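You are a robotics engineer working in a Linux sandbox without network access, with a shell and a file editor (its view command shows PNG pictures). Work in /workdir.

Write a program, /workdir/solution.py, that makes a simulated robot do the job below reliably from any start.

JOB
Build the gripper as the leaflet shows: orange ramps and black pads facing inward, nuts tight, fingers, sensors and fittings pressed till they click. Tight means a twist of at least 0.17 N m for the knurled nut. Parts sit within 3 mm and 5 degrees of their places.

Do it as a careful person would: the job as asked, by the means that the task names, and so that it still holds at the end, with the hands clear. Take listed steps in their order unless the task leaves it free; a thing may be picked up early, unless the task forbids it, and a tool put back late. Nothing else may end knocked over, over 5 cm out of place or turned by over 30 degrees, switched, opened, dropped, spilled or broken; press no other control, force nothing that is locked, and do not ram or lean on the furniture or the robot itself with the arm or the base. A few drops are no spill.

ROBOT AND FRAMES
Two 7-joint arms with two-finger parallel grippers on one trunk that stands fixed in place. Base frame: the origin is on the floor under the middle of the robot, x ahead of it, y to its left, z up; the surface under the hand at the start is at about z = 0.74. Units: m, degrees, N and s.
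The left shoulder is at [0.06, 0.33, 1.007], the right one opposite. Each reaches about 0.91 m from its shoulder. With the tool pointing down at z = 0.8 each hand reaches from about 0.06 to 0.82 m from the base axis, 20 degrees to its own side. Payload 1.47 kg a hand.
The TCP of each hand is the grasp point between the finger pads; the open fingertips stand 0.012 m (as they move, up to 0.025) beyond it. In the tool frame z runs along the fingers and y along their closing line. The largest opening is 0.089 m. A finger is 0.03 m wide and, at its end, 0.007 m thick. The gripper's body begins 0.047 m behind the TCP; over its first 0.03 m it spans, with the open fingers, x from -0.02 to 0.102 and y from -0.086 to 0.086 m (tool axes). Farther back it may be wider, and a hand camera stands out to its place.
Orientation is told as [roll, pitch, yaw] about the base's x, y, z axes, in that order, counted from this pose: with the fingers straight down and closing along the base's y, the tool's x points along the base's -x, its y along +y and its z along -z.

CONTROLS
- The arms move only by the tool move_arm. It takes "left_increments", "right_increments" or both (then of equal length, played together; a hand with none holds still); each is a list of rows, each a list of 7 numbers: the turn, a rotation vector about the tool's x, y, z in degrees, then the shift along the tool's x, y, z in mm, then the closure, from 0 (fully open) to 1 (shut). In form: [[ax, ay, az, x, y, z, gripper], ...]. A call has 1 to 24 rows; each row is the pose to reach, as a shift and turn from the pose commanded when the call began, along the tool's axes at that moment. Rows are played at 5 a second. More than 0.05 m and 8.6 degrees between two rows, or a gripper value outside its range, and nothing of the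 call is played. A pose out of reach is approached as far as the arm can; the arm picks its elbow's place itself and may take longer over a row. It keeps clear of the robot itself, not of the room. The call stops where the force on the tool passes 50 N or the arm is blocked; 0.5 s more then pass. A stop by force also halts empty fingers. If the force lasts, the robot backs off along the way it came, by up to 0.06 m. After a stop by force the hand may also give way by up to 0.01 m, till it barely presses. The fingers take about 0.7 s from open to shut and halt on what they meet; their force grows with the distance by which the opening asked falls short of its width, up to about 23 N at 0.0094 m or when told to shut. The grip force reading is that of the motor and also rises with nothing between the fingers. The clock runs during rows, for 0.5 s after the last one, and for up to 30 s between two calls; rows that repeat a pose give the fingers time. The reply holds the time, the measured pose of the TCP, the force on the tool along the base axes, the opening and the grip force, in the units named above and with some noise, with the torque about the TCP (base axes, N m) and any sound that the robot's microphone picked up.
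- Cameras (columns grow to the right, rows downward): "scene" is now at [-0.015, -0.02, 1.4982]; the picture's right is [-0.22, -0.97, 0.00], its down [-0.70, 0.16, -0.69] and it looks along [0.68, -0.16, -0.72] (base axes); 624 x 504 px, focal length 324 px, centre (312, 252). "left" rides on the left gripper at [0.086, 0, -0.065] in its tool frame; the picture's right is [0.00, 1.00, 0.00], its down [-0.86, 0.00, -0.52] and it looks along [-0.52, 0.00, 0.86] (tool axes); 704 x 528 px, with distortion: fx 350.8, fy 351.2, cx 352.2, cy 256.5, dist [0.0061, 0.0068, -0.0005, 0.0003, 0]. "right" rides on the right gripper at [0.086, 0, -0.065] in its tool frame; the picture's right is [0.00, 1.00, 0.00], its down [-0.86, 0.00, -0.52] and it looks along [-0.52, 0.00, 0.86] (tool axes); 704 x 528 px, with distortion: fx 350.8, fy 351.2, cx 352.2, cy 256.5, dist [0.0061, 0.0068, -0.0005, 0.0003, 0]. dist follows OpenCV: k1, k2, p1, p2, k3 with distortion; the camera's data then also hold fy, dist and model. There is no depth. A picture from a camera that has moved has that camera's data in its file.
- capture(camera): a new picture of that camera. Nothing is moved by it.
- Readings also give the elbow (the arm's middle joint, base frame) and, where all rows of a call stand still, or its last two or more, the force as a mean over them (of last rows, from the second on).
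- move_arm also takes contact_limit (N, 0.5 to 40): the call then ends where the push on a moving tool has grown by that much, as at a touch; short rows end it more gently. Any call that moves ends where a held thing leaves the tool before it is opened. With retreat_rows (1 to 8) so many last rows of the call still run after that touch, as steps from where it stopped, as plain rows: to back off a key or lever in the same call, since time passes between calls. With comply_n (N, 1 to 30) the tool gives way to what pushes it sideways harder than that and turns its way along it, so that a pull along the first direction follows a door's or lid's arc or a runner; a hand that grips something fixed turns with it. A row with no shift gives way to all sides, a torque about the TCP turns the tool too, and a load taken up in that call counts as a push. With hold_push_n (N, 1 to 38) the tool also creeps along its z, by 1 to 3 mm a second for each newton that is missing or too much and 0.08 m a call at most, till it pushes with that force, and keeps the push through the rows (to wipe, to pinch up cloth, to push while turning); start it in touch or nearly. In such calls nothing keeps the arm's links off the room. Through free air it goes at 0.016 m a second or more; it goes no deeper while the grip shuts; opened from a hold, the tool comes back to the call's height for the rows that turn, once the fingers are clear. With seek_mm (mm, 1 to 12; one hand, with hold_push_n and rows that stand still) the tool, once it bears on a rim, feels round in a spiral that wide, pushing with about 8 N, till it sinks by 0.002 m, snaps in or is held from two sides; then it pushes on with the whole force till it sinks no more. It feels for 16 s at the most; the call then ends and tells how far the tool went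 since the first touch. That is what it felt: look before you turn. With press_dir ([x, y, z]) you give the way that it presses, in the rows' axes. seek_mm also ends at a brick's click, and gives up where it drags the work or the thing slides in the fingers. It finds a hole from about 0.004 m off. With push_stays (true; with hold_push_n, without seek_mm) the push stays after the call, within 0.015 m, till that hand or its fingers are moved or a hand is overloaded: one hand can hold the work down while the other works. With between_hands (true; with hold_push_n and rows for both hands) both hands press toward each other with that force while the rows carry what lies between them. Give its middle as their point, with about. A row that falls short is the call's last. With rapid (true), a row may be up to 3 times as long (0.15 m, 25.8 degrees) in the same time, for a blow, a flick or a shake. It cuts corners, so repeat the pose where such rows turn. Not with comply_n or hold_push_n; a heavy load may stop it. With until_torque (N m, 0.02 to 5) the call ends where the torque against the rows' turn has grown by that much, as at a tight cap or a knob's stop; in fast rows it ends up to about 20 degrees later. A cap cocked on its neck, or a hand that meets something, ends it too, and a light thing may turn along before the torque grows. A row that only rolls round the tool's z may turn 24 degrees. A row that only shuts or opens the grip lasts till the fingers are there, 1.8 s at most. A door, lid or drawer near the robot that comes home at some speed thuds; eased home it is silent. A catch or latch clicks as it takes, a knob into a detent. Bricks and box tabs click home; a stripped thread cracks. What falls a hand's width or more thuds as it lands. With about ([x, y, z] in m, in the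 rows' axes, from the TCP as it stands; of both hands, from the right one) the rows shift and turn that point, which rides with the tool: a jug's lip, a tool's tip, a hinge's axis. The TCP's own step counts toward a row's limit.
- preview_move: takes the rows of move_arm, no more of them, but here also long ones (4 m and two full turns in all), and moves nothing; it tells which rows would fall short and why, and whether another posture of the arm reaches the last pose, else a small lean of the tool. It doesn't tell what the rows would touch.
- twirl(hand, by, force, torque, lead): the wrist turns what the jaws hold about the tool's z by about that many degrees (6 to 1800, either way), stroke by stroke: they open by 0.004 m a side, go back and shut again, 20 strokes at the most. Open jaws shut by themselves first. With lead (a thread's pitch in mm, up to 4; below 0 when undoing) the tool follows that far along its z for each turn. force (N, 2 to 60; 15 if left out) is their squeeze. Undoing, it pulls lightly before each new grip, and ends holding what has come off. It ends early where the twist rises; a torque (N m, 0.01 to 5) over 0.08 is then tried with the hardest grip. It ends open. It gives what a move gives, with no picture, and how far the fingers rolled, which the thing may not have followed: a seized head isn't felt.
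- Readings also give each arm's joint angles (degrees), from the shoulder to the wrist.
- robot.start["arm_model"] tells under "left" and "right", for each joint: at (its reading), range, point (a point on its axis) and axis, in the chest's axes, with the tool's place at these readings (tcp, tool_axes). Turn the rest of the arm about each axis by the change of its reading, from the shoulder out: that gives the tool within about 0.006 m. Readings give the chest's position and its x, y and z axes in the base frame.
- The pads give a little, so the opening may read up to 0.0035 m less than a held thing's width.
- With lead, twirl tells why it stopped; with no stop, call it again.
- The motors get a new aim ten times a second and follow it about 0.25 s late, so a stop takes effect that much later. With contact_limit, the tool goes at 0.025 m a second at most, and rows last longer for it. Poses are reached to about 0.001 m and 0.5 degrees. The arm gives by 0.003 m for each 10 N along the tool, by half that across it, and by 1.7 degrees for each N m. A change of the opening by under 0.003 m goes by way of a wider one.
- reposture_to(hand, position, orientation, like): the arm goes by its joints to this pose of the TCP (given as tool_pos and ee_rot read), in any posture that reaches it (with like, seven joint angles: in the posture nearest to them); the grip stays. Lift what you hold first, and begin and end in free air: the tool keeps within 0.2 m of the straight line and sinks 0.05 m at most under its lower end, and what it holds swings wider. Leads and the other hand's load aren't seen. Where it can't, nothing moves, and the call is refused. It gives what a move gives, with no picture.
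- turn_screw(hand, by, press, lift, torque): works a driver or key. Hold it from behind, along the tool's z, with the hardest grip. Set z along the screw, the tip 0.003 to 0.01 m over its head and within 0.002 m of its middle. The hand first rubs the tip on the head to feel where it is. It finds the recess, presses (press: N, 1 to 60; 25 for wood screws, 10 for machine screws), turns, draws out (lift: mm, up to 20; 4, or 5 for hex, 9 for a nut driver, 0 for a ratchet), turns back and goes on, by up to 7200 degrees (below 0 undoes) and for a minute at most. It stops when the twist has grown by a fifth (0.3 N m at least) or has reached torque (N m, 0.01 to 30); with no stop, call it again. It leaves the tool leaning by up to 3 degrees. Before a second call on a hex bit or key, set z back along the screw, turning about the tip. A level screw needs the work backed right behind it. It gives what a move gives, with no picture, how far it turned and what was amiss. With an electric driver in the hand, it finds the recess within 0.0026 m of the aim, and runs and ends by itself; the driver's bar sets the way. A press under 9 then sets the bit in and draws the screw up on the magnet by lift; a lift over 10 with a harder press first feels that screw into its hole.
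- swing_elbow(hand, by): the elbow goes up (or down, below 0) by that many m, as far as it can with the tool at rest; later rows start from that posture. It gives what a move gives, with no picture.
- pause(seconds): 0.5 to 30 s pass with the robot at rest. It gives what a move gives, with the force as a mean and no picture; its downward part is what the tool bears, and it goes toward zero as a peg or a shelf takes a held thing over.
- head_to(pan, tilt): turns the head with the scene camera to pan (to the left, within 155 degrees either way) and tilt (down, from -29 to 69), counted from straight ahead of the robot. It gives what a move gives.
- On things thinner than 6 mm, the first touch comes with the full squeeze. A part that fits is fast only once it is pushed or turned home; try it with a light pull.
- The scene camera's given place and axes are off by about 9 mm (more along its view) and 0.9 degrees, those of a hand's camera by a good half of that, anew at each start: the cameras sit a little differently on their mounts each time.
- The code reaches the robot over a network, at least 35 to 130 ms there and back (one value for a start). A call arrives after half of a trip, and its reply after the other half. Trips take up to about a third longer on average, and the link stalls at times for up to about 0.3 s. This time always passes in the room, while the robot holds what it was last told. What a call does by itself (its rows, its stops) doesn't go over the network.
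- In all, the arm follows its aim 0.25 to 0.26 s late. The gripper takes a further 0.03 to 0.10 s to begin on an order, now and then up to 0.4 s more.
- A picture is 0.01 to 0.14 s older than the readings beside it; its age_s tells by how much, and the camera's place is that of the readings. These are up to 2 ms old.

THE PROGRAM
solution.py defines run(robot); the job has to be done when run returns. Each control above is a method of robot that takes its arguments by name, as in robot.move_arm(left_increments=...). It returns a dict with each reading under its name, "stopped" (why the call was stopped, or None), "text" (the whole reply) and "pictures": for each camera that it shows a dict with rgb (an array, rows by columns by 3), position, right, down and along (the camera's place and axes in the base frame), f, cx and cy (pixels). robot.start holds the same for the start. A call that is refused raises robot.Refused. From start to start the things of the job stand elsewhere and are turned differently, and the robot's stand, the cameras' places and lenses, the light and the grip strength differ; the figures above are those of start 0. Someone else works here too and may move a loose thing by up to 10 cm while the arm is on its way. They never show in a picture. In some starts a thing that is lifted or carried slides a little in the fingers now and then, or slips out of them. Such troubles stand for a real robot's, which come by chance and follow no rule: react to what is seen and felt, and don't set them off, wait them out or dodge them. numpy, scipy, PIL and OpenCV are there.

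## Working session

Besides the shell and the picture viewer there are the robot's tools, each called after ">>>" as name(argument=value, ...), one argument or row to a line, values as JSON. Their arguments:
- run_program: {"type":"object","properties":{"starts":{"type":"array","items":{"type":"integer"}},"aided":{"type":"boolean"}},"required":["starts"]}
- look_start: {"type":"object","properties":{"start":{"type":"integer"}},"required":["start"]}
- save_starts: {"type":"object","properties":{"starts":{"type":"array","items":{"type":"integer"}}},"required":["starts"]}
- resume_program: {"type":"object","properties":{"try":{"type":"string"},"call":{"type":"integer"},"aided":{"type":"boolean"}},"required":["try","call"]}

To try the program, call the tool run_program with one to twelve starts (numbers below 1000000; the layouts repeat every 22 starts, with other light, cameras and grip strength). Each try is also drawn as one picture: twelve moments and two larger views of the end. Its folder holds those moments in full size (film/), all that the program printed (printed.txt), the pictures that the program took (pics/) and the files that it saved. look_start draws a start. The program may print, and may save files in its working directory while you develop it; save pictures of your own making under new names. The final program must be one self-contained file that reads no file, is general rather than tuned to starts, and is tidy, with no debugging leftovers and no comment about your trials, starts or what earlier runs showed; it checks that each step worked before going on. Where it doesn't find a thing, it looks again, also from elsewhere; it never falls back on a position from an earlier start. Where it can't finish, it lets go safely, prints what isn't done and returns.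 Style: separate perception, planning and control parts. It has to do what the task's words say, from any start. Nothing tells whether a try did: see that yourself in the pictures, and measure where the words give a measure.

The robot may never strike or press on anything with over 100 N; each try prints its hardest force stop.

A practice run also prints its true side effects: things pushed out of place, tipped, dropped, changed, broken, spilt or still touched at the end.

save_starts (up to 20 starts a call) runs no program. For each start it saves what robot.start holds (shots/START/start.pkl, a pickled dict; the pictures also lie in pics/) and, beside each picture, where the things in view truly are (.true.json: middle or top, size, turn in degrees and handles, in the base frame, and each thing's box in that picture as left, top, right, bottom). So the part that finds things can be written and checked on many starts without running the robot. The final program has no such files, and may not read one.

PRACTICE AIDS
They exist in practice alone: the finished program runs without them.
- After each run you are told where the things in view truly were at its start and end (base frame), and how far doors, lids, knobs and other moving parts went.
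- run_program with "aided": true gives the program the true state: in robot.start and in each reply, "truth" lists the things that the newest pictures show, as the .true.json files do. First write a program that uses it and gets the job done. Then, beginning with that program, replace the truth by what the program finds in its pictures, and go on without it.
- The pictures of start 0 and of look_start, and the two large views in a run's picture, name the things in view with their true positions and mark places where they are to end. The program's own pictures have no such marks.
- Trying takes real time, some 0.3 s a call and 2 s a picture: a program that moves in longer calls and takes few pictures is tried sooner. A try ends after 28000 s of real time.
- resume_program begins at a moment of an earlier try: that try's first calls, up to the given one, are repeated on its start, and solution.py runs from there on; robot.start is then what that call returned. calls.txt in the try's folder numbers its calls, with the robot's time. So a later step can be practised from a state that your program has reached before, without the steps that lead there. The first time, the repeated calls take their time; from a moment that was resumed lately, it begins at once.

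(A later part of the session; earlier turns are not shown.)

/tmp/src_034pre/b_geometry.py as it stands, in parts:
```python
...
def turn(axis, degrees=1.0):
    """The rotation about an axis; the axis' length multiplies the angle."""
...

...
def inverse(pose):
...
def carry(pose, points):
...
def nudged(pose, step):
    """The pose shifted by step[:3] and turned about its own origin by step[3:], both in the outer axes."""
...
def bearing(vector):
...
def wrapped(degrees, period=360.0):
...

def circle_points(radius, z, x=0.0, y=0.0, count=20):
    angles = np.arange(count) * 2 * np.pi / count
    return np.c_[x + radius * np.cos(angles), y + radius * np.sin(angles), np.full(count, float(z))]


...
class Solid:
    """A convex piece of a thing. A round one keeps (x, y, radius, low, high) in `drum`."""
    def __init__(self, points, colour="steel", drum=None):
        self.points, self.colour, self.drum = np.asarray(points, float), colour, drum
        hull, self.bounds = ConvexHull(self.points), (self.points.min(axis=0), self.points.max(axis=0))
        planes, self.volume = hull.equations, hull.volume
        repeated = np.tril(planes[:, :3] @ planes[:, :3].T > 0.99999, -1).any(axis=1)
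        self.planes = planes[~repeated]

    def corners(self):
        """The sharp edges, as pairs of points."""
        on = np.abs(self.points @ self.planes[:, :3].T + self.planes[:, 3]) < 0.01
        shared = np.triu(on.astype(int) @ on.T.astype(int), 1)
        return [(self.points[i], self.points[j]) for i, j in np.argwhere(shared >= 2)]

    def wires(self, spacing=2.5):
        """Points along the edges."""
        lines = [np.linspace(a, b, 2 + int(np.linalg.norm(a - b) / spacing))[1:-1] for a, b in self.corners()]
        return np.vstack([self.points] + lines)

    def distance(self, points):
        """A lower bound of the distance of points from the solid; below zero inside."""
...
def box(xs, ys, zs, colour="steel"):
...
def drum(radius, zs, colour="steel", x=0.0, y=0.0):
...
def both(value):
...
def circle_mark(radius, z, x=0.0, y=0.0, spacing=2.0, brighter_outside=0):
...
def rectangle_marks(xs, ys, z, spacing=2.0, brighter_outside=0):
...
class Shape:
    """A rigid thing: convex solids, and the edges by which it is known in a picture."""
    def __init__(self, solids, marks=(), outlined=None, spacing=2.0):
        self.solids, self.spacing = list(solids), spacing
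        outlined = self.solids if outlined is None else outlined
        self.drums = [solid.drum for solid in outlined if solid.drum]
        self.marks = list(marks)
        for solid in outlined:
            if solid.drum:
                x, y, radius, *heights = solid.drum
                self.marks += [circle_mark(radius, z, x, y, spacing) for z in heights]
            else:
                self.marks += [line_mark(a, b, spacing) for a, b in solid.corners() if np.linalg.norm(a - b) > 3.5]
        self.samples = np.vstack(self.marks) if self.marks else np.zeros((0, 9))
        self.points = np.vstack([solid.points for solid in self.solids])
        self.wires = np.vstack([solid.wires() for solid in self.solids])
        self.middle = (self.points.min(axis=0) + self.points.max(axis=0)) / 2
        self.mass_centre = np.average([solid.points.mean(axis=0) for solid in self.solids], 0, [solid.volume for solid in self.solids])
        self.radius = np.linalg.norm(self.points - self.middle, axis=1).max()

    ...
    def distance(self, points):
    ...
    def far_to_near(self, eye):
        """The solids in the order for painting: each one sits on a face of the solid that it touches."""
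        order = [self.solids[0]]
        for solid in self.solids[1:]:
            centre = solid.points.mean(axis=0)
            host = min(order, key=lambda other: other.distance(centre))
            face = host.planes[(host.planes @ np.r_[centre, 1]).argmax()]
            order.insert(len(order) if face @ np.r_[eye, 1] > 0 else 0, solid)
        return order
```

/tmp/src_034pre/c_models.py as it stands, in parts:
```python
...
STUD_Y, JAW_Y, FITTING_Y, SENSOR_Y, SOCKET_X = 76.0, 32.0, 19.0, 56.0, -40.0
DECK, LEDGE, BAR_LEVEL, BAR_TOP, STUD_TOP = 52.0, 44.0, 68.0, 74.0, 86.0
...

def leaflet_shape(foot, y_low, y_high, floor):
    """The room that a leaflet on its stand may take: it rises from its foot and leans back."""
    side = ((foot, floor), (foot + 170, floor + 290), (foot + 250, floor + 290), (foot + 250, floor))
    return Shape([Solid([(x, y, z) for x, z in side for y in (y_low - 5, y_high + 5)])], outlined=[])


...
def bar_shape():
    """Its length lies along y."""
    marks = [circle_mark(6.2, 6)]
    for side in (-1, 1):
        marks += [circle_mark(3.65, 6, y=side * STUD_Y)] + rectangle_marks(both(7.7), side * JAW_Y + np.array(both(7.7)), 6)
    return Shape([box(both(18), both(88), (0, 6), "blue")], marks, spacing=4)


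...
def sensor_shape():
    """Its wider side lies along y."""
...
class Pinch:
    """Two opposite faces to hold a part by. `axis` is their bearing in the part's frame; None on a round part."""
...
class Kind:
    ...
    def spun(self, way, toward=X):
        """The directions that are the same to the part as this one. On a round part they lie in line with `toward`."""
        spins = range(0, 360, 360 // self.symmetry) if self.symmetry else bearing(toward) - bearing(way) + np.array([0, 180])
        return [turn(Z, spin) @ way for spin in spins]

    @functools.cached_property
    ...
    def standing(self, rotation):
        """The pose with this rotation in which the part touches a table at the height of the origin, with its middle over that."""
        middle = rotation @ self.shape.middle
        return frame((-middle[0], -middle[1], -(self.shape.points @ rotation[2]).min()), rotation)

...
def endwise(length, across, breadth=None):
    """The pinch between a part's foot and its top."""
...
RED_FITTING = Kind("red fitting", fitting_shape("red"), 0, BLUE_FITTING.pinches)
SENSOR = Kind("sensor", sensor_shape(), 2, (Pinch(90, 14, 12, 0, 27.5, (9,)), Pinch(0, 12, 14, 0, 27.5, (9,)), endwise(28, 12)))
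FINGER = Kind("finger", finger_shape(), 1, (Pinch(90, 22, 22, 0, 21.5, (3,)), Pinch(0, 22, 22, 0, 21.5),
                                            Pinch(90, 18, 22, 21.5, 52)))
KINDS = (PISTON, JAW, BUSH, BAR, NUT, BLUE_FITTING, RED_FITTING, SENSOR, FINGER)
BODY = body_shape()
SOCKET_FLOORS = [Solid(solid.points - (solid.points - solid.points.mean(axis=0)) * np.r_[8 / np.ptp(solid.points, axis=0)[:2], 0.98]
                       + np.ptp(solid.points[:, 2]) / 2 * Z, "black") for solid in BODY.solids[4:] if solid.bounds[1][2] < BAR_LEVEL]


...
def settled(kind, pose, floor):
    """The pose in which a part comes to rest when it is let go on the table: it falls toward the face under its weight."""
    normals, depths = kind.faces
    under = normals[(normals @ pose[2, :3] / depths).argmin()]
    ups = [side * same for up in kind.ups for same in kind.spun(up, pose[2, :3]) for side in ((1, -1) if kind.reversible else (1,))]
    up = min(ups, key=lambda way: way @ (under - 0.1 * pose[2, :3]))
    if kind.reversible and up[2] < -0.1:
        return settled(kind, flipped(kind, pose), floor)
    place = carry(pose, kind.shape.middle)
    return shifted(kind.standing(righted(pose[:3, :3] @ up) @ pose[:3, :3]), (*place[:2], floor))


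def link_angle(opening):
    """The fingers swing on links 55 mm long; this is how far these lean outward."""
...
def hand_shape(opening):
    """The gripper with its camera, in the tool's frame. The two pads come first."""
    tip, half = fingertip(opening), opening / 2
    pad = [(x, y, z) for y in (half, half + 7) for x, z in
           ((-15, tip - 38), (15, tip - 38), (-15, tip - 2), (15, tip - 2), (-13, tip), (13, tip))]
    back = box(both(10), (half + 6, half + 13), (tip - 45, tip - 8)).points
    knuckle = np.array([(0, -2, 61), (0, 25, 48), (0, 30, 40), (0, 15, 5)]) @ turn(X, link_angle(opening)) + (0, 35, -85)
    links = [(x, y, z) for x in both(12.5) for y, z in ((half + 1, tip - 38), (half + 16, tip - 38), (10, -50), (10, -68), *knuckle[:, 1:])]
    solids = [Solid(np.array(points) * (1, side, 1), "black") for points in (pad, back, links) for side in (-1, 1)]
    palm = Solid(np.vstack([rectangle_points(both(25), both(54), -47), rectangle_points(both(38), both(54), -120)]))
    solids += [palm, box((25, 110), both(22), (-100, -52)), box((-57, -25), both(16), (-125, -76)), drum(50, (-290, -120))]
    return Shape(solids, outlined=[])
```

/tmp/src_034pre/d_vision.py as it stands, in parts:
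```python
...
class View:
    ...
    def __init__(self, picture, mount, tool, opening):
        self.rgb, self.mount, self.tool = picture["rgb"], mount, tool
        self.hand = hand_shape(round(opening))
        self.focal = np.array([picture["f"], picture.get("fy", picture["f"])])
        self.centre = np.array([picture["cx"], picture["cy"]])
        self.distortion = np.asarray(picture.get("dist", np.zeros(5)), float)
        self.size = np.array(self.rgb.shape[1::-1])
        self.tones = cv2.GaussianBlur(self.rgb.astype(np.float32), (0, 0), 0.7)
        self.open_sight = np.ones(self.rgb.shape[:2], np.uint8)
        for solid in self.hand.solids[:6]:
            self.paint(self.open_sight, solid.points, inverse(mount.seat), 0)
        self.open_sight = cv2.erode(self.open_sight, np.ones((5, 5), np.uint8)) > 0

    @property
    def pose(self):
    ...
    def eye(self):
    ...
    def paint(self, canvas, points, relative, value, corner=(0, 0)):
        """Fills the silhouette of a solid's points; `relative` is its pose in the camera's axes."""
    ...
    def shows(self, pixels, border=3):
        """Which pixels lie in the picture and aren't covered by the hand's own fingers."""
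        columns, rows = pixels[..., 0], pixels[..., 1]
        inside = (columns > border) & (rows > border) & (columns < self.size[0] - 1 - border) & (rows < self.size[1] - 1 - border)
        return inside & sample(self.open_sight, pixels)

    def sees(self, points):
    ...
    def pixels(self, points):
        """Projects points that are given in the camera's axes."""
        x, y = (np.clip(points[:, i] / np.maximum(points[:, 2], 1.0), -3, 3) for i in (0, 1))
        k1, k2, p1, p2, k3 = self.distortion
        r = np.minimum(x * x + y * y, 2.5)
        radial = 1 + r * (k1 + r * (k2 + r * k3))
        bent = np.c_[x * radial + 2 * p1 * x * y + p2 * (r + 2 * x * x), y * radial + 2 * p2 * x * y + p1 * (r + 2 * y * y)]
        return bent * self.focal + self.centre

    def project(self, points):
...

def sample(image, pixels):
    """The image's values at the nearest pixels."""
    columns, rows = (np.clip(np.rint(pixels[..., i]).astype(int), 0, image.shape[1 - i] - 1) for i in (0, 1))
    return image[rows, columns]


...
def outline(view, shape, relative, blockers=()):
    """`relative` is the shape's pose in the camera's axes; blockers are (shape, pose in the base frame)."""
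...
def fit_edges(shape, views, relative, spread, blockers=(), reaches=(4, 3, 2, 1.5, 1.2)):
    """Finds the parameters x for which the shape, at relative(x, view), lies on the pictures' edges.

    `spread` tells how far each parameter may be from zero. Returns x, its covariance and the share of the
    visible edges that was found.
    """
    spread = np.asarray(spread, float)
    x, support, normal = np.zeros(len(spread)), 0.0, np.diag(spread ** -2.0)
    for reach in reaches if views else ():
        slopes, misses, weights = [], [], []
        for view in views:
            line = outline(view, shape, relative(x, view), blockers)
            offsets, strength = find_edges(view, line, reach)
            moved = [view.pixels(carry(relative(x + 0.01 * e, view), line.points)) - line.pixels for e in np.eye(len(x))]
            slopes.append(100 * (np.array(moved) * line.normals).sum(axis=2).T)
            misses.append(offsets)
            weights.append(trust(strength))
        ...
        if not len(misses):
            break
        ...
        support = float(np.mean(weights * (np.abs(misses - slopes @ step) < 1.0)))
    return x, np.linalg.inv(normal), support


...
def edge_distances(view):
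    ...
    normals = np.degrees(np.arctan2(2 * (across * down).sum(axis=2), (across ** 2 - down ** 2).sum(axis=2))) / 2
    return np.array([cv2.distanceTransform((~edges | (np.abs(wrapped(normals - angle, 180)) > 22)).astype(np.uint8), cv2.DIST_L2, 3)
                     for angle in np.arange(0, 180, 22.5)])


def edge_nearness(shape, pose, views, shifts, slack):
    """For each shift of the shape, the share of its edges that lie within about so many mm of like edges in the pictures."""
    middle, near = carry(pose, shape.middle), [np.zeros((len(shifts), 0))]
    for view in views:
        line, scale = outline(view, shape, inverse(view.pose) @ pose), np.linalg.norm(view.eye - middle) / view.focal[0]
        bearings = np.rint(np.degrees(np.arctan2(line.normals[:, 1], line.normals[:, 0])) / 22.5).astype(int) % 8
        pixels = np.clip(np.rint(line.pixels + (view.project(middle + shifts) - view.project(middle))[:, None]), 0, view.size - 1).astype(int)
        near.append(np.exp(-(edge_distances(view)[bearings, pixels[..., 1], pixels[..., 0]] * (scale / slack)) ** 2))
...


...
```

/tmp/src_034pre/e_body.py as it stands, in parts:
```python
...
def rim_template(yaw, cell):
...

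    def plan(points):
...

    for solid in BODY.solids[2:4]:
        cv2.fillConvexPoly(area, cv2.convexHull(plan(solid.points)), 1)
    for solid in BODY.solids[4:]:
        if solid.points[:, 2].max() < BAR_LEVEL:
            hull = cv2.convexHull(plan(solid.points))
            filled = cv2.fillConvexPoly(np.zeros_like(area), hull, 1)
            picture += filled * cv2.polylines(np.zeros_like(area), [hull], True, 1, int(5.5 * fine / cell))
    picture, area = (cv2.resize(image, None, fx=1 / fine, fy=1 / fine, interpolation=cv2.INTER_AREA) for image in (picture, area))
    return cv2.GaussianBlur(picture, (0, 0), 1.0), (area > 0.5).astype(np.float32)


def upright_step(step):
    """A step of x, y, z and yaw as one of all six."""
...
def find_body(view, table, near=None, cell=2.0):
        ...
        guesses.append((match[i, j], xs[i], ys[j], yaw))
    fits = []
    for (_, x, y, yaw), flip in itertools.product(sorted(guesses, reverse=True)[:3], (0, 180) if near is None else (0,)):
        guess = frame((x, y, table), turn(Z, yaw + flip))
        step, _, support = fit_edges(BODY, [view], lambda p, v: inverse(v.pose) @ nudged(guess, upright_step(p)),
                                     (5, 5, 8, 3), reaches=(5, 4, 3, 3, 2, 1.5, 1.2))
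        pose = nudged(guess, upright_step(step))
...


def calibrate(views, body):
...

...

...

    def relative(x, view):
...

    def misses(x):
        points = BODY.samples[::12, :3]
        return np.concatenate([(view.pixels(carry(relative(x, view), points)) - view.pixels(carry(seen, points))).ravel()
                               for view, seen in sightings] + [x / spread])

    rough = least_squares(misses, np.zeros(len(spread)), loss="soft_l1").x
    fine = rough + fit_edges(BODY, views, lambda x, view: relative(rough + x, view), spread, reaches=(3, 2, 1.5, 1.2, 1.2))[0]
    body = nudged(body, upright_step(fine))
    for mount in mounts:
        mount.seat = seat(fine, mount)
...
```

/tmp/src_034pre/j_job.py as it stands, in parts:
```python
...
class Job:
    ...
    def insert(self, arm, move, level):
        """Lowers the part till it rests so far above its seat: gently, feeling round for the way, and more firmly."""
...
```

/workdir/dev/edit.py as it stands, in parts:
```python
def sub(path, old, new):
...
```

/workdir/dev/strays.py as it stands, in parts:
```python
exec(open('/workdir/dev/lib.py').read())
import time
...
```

```bash
cd /workdir && cat > /tmp/tidy1.py <<'EOF'
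import sys; sys.path.insert(0,'/workdir/dev')
from edit import sub
B,C,D,E,F='b_geometry.py','c_models.py','d_vision.py','e_body.py','f_parts.py'
sub(B,'''        self.mass_centre = np.average([solid.points.mean(axis=0) for solid in self.solids], 0, [solid.volume for solid in self.solids])
''','''        self.mass_centre = np.average([solid.centre for solid in self.solids], axis=0,
                                      weights=[solid.volume for solid in self.solids])
''')
sub(B,'''        hull, self.bounds = ConvexHull(self.points), (self.points.min(axis=0), self.points.max(axis=0))
''','''        self.centre, self.bounds = self.points.mean(axis=0), (self.points.min(axis=0), self.points.max(axis=0))
        hull = ConvexHull(self.points)
''')
sub(B,'''            centre = solid.points.mean(axis=0)
            host = min(order, key=lambda other: other.distance(centre))
            face = host.planes[(host.planes @ np.r_[centre, 1]).argmax()]
''','''            host = min(order, key=lambda other: other.distance(solid.centre))
            face = host.planes[(host.planes @ np.r_[solid.centre, 1]).argmax()]
''')
sub(B,'''    def corners(self):''','''    def sharp_edges(self):''')
sub(B,'''        """The sharp edges, as pairs of points."""''','''        """The edges between faces, as pairs of points."""''')
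sub(B,'''for a, b in self.corners()]''','''for a, b in self.sharp_edges()]''')
sub(B,'''for a, b in solid.corners() if np''','''for a, b in solid.sharp_edges() if np''')
sub(B,'''def circle_points(''','''def level_gap(a, b):
    """The distance between two poses, seen from above."""
    return np.linalg.norm(a[:2, 3] - b[:2, 3])


def circle_points(''')

sub(C,'''        marks += [circle_mark(3.65, 6, y=side * STUD_Y)] + rectangle_marks(both(7.7), side * JAW_Y + np.array(both(7.7)), 6)
''','''        marks.append(circle_mark(3.65, 6, y=side * STUD_Y))
        marks += rectangle_marks(both(7.7), side * JAW_Y + np.array(both(7.7)), 6)
''')
sub(C,'''        spins = range(0, 360, 360 // self.symmetry) if self.symmetry else bearing(toward) - bearing(way) + np.array([0, 180])
        return [turn(Z, spin) @ way for spin in spins]
''','''        if self.symmetry:
            return [turn(Z, spin) @ way for spin in range(0, 360, 360 // self.symmetry)]
        return [turn(Z, bearing(toward) - bearing(way) + spin) @ way for spin in (0, 180)]
''')
sub(C,'''"""The pose with this rotation in which the part touches a table at the height of the origin, with its middle over that."""''',
'''"""The pose with this rotation in which the part rests on a table, with its middle over the table's origin."""''')
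sub(C,'''SENSOR = Kind("sensor", sensor_shape(), 2, (Pinch(90, 14, 12, 0, 27.5, (9,)), Pinch(0, 12, 14, 0, 27.5, (9,)), endwise(28, 12)))
''','''SENSOR = Kind("sensor", sensor_shape(), 2, (Pinch(90, 14, 12, 0, 27.5, (9,)), Pinch(0, 12, 14, 0, 27.5, (9,)),
                                            endwise(28, 12)))
''')
sub(C,'''SOCKET_FLOORS = [Solid(solid.points - (solid.points - solid.points.mean(axis=0)) * np.r_[8 / np.ptp(solid.points, axis=0)[:2], 0.98]
                       + np.ptp(solid.points[:, 2]) / 2 * Z, "black") for solid in BODY.solids[4:] if solid.bounds[1][2] < BAR_LEVEL]
''','''BULK, RIMS = BODY.solids[:4], [solid for solid in BODY.solids[4:] if solid.bounds[1][2] < BAR_LEVEL]
MOUTHS = [mouth_of(rim) for rim in RIMS]
''')
sub(C,'''def leaflet_shape(''','''def mouth_of(rim):
    """The dark inside of one of the body's rims, as a thin plate at its top."""
    size = rim.bounds[1] - rim.bounds[0]
    return Solid(rim.centre + (rim.points - rim.centre) * np.r_[1 - 8 / size[:2], 0.02] + size[2] / 2 * Z, "black")


def leaflet_shape(''')
sub(C,'''"""The pose in which a part comes to rest when it is let go on the table: it falls toward the face under its weight."""''',
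'''"""The pose in which a part comes to rest when let go on the table: it falls onto the face under its weight."""''')
sub(C,'''    ups = [side * same for up in kind.ups for same in kind.spun(up, pose[2, :3]) for side in ((1, -1) if kind.reversible else (1,))]
''','''    sides = (1, -1) if kind.reversible else (1,)
    ups = [side * same for up in kind.ups for same in kind.spun(up, pose[2, :3]) for side in sides]
''')
sub(C,'''    knuckle = np.array([(0, -2, 61), (0, 25, 48), (0, 30, 40), (0, 15, 5)]) @ turn(X, link_angle(opening)) + (0, 35, -85)
    links = [(x, y, z) for x in both(12.5) for y, z in ((half + 1, tip - 38), (half + 16, tip - 38), (10, -50), (10, -68), *knuckle[:, 1:])]
''','''    knuckle = np.array([(0, -2, 61), (0, 25, 48), (0, 30, 40), (0, 15, 5)]) @ turn(X, link_angle(opening))
    profile = [(half + 1, tip - 38), (half + 16, tip - 38), (10, -50), (10, -68), *(knuckle[:, 1:] + (35, -85))]
    links = [(x, y, z) for x in both(12.5) for y, z in profile]
''')
sub(C,'''    solids += [palm, box((25, 110), both(22), (-100, -52)), box((-57, -25), both(16), (-125, -76)), drum(50, (-290, -120))]
    return Shape(solids, outlined=[])
''','''    camera, plug = box((25, 110), both(22), (-100, -52)), box((-57, -25), both(16), (-125, -76))
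    return Shape(solids + [palm, camera, plug, drum(50, (-290, -120))], outlined=[])
''')

sub(D,'''        columns, rows = pixels[..., 0], pixels[..., 1]
        inside = (columns > border) & (rows > border) & (columns < self.size[0] - 1 - border) & (rows < self.size[1] - 1 - border)
        return inside & sample(self.open_sight, pixels)
''','''        columns, rows, (right, bottom) = pixels[..., 0], pixels[..., 1], self.size - 1 - border
        return (columns > border) & (rows > border) & (columns < right) & (rows < bottom) & sample(self.open_sight, pixels)
'''.replace('''        return (columns > border) & (rows > border) & (columns < right) & (rows < bottom) & sample(self.open_sight, pixels)
''','''        inside = (columns > border) & (rows > border) & (columns < right) & (rows < bottom)
        return inside & sample(self.open_sight, pixels)
'''))
sub(D,'''        bent = np.c_[x * radial + 2 * p1 * x * y + p2 * (r + 2 * x * x), y * radial + 2 * p2 * x * y + p1 * (r + 2 * y * y)]
''','''        bent = np.c_[x * radial + 2 * p1 * x * y + p2 * (r + 2 * x * x),
                     y * radial + 2 * p2 * x * y + p1 * (r + 2 * y * y)]
''')
sub(D,'''            moved = [view.pixels(carry(relative(x + 0.01 * e, view), line.points)) - line.pixels for e in np.eye(len(x))]
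            slopes.append(100 * (np.array(moved) * line.normals).sum(axis=2).T)
''','''            moved = np.array([view.pixels(carry(relative(x + 0.01 * e, view), line.points)) for e in np.eye(len(x))])
            slopes.append(100 * ((moved - line.pixels) * line.normals).sum(axis=2).T)
''')
sub(D,'''    return np.array([cv2.distanceTransform((~edges | (np.abs(wrapped(normals - angle, 180)) > 22)).astype(np.uint8), cv2.DIST_L2, 3)
                     for angle in np.arange(0, 180, 22.5)])
''','''    alike = [edges & (np.abs(wrapped(normals - angle, 180)) <= 22) for angle in np.arange(0, 180, 22.5)]
    return np.array([inset(~mask) for mask in alike])
''')
sub(D,'''def sample(image, pixels):''','''def grown(mask, size):
    return cv2.dilate(mask.astype(np.uint8), np.ones((size, size), np.uint8)) > 0


def shrunk(mask, size):
    return cv2.erode(mask.astype(np.uint8), np.ones((size, size), np.uint8)) > 0


def inset(mask):
    """How far each cell lies inside the mask."""
    return cv2.distanceTransform(mask.astype(np.uint8), cv2.DIST_L2, 3)


def sample(image, pixels):''')
sub(D,'''        self.open_sight = np.ones(self.rgb.shape[:2], np.uint8)
        for solid in self.hand.solids[:6]:
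            self.paint(self.open_sight, solid.points, inverse(mount.seat), 0)
        self.open_sight = cv2.erode(self.open_sight, np.ones((5, 5), np.uint8)) > 0
''','''        fingers = np.zeros(self.rgb.shape[:2], np.uint8)
        for solid in hand_shape(round(opening)).solids[:6]:
            self.paint(fingers, solid.points, inverse(mount.seat), 1)
        self.open_sight = ~grown(fingers, 5)
''')
sub(D,'''        self.hand = hand_shape(round(opening))
''','')
sub(D,'''"""For each shift of the shape, the share of its edges that lie within about so many mm of like edges in the pictures."""''',
'''"""For each shift of the shape, the share of its edges within about `slack` mm of like edges in the pictures."""''')
sub(D,'''        line, scale = outline(view, shape, inverse(view.pose) @ pose), np.linalg.norm(view.eye - middle) / view.focal[0]
''','''        line, scale = outline(view, shape, inverse(view.pose) @ pose), np.linalg.norm(view.eye - middle) / view.focal[0]
        moves = view.project(middle + shifts) - view.project(middle)
''')
sub(D,'''np.clip(np.rint(line.pixels + (view.project(middle + shifts) - view.project(middle))[:, None]), 0, view.size - 1)''','''np.clip(np.rint(line.pixels + moves[:, None]), 0, view.size - 1)''')

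sub(E,'''    for solid in BODY.solids[2:4]:
        cv2.fillConvexPoly(area, cv2.convexHull(plan(solid.points)), 1)
    for solid in BODY.solids[4:]:
        if solid.points[:, 2].max() < BAR_LEVEL:
            hull = cv2.convexHull(plan(solid.points))
            filled = cv2.fillConvexPoly(np.zeros_like(area), hull, 1)
            picture += filled * cv2.polylines(np.zeros_like(area), [hull], True, 1, int(5.5 * fine / cell))
    picture, area = (cv2.resize(image, None, fx=1 / fine, fy=1 / fine, interpolation=cv2.INTER_AREA) for image in (picture, area))
''','''    for solid in BULK[2:]:
        cv2.fillConvexPoly(area, cv2.convexHull(plan(solid.points)), 1)
    for rim in RIMS:
        hull = cv2.convexHull(plan(rim.points))
        filled = cv2.fillConvexPoly(np.zeros_like(area), hull, 1)
        picture += filled * cv2.polylines(np.zeros_like(area), [hull], True, 1, int(5.5 * fine / cell))
    picture, area = (cv2.resize(image, None, fx=1 / fine, fy=1 / fine, interpolation=cv2.INTER_AREA)
                     for image in (picture, area))
''')
sub(E,'''    fits = []
    for (_, x, y, yaw), flip in itertools.product(sorted(guesses, reverse=True)[:3], (0, 180) if near is None else (0,)):
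''','''    fits, flips = [], (0, 180) if near is None else (0,)
    for (_, x, y, yaw), flip in itertools.product(sorted(guesses, reverse=True)[:3], flips):
''')
sub(E,'''        return np.concatenate([(view.pixels(carry(relative(x, view), points)) - view.pixels(carry(seen, points))).ravel()
                               for view, seen in sightings] + [x / spread])
''','''        pixels = [view.pixels(carry(relative(x, view), points)) - view.pixels(carry(seen, points))
                  for view, seen in sightings]
        return np.r_[np.ravel(pixels), x / spread]
''')
sub(E,'''    fine = rough + fit_edges(BODY, views, lambda x, view: relative(rough + x, view), spread, reaches=(3, 2, 1.5, 1.2, 1.2))[0]
''','''    fine = rough + fit_edges(BODY, views, lambda x, view: relative(rough + x, view), spread,
                             reaches=(3, 2, 1.5, 1.2, 1.2))[0]
''')
# fit_edges: the covariance is not used
sub(D,'''    `spread` tells how far each parameter may be from zero. Returns x, its covariance and the share of the
    visible edges that was found.
''','''    `spread` tells how far each parameter may be from zero. Returns x and the share of the visible edges that was found.
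''')
sub(D,'''    x, support, normal = np.zeros(len(spread)), 0.0, np.diag(spread ** -2.0)''','''    x, support = np.zeros(len(spread)), 0.0''')
sub(D,'''    return x, np.linalg.inv(normal), support''','''    return x, support''')
sub(E,'''        step, _, support = fit_edges(BODY, [view], lambda p, v: inverse(v.pose) @ nudged(guess, upright_step(p)),
                                     (5, 5, 8, 3), reaches=(5, 4, 3, 3, 2, 1.5, 1.2))''','''        step, support = fit_edges(BODY, [view], lambda p, v: inverse(v.pose) @ nudged(guess, upright_step(p)),
                                  (5, 5, 8, 3), reaches=(5, 4, 3, 3, 2, 1.5, 1.2))''')
EOF
cat /tmp/l3.txt /tmp/p.txt; tail -3 /tmp/a.txt; grep -n "\.hand\b" src/*.py dev/*.py | head
```

```text
piston 1 126 [630. -90.] [-93. 102.  11.] 16s  lean16/60+10 up0.9 | seat
piston 2 1 [680.  10.] [-112.   80.   10.] 17s  lean5/29+10 up-0.0 |  lean0/64+10 up0.9 | seat
7 ('032_start21', 298, 13) [(array([ -5. , -41.7, 103.2]), -92.0, 25)]
     tumbled finger n57 [ -5. -50.  85.] -> 0.84 [ -5. -42. 103.] [-0.09  0.41  0.91] 35s
   missing [] got [('finger', array([-0.3, -0.5, -0.2]), 25)] 66s
src/d_vision.py:25:        self.hand = hand_shape(round(opening))
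src/d_vision.py:32:        for solid in self.hand.solids[:6]:
```

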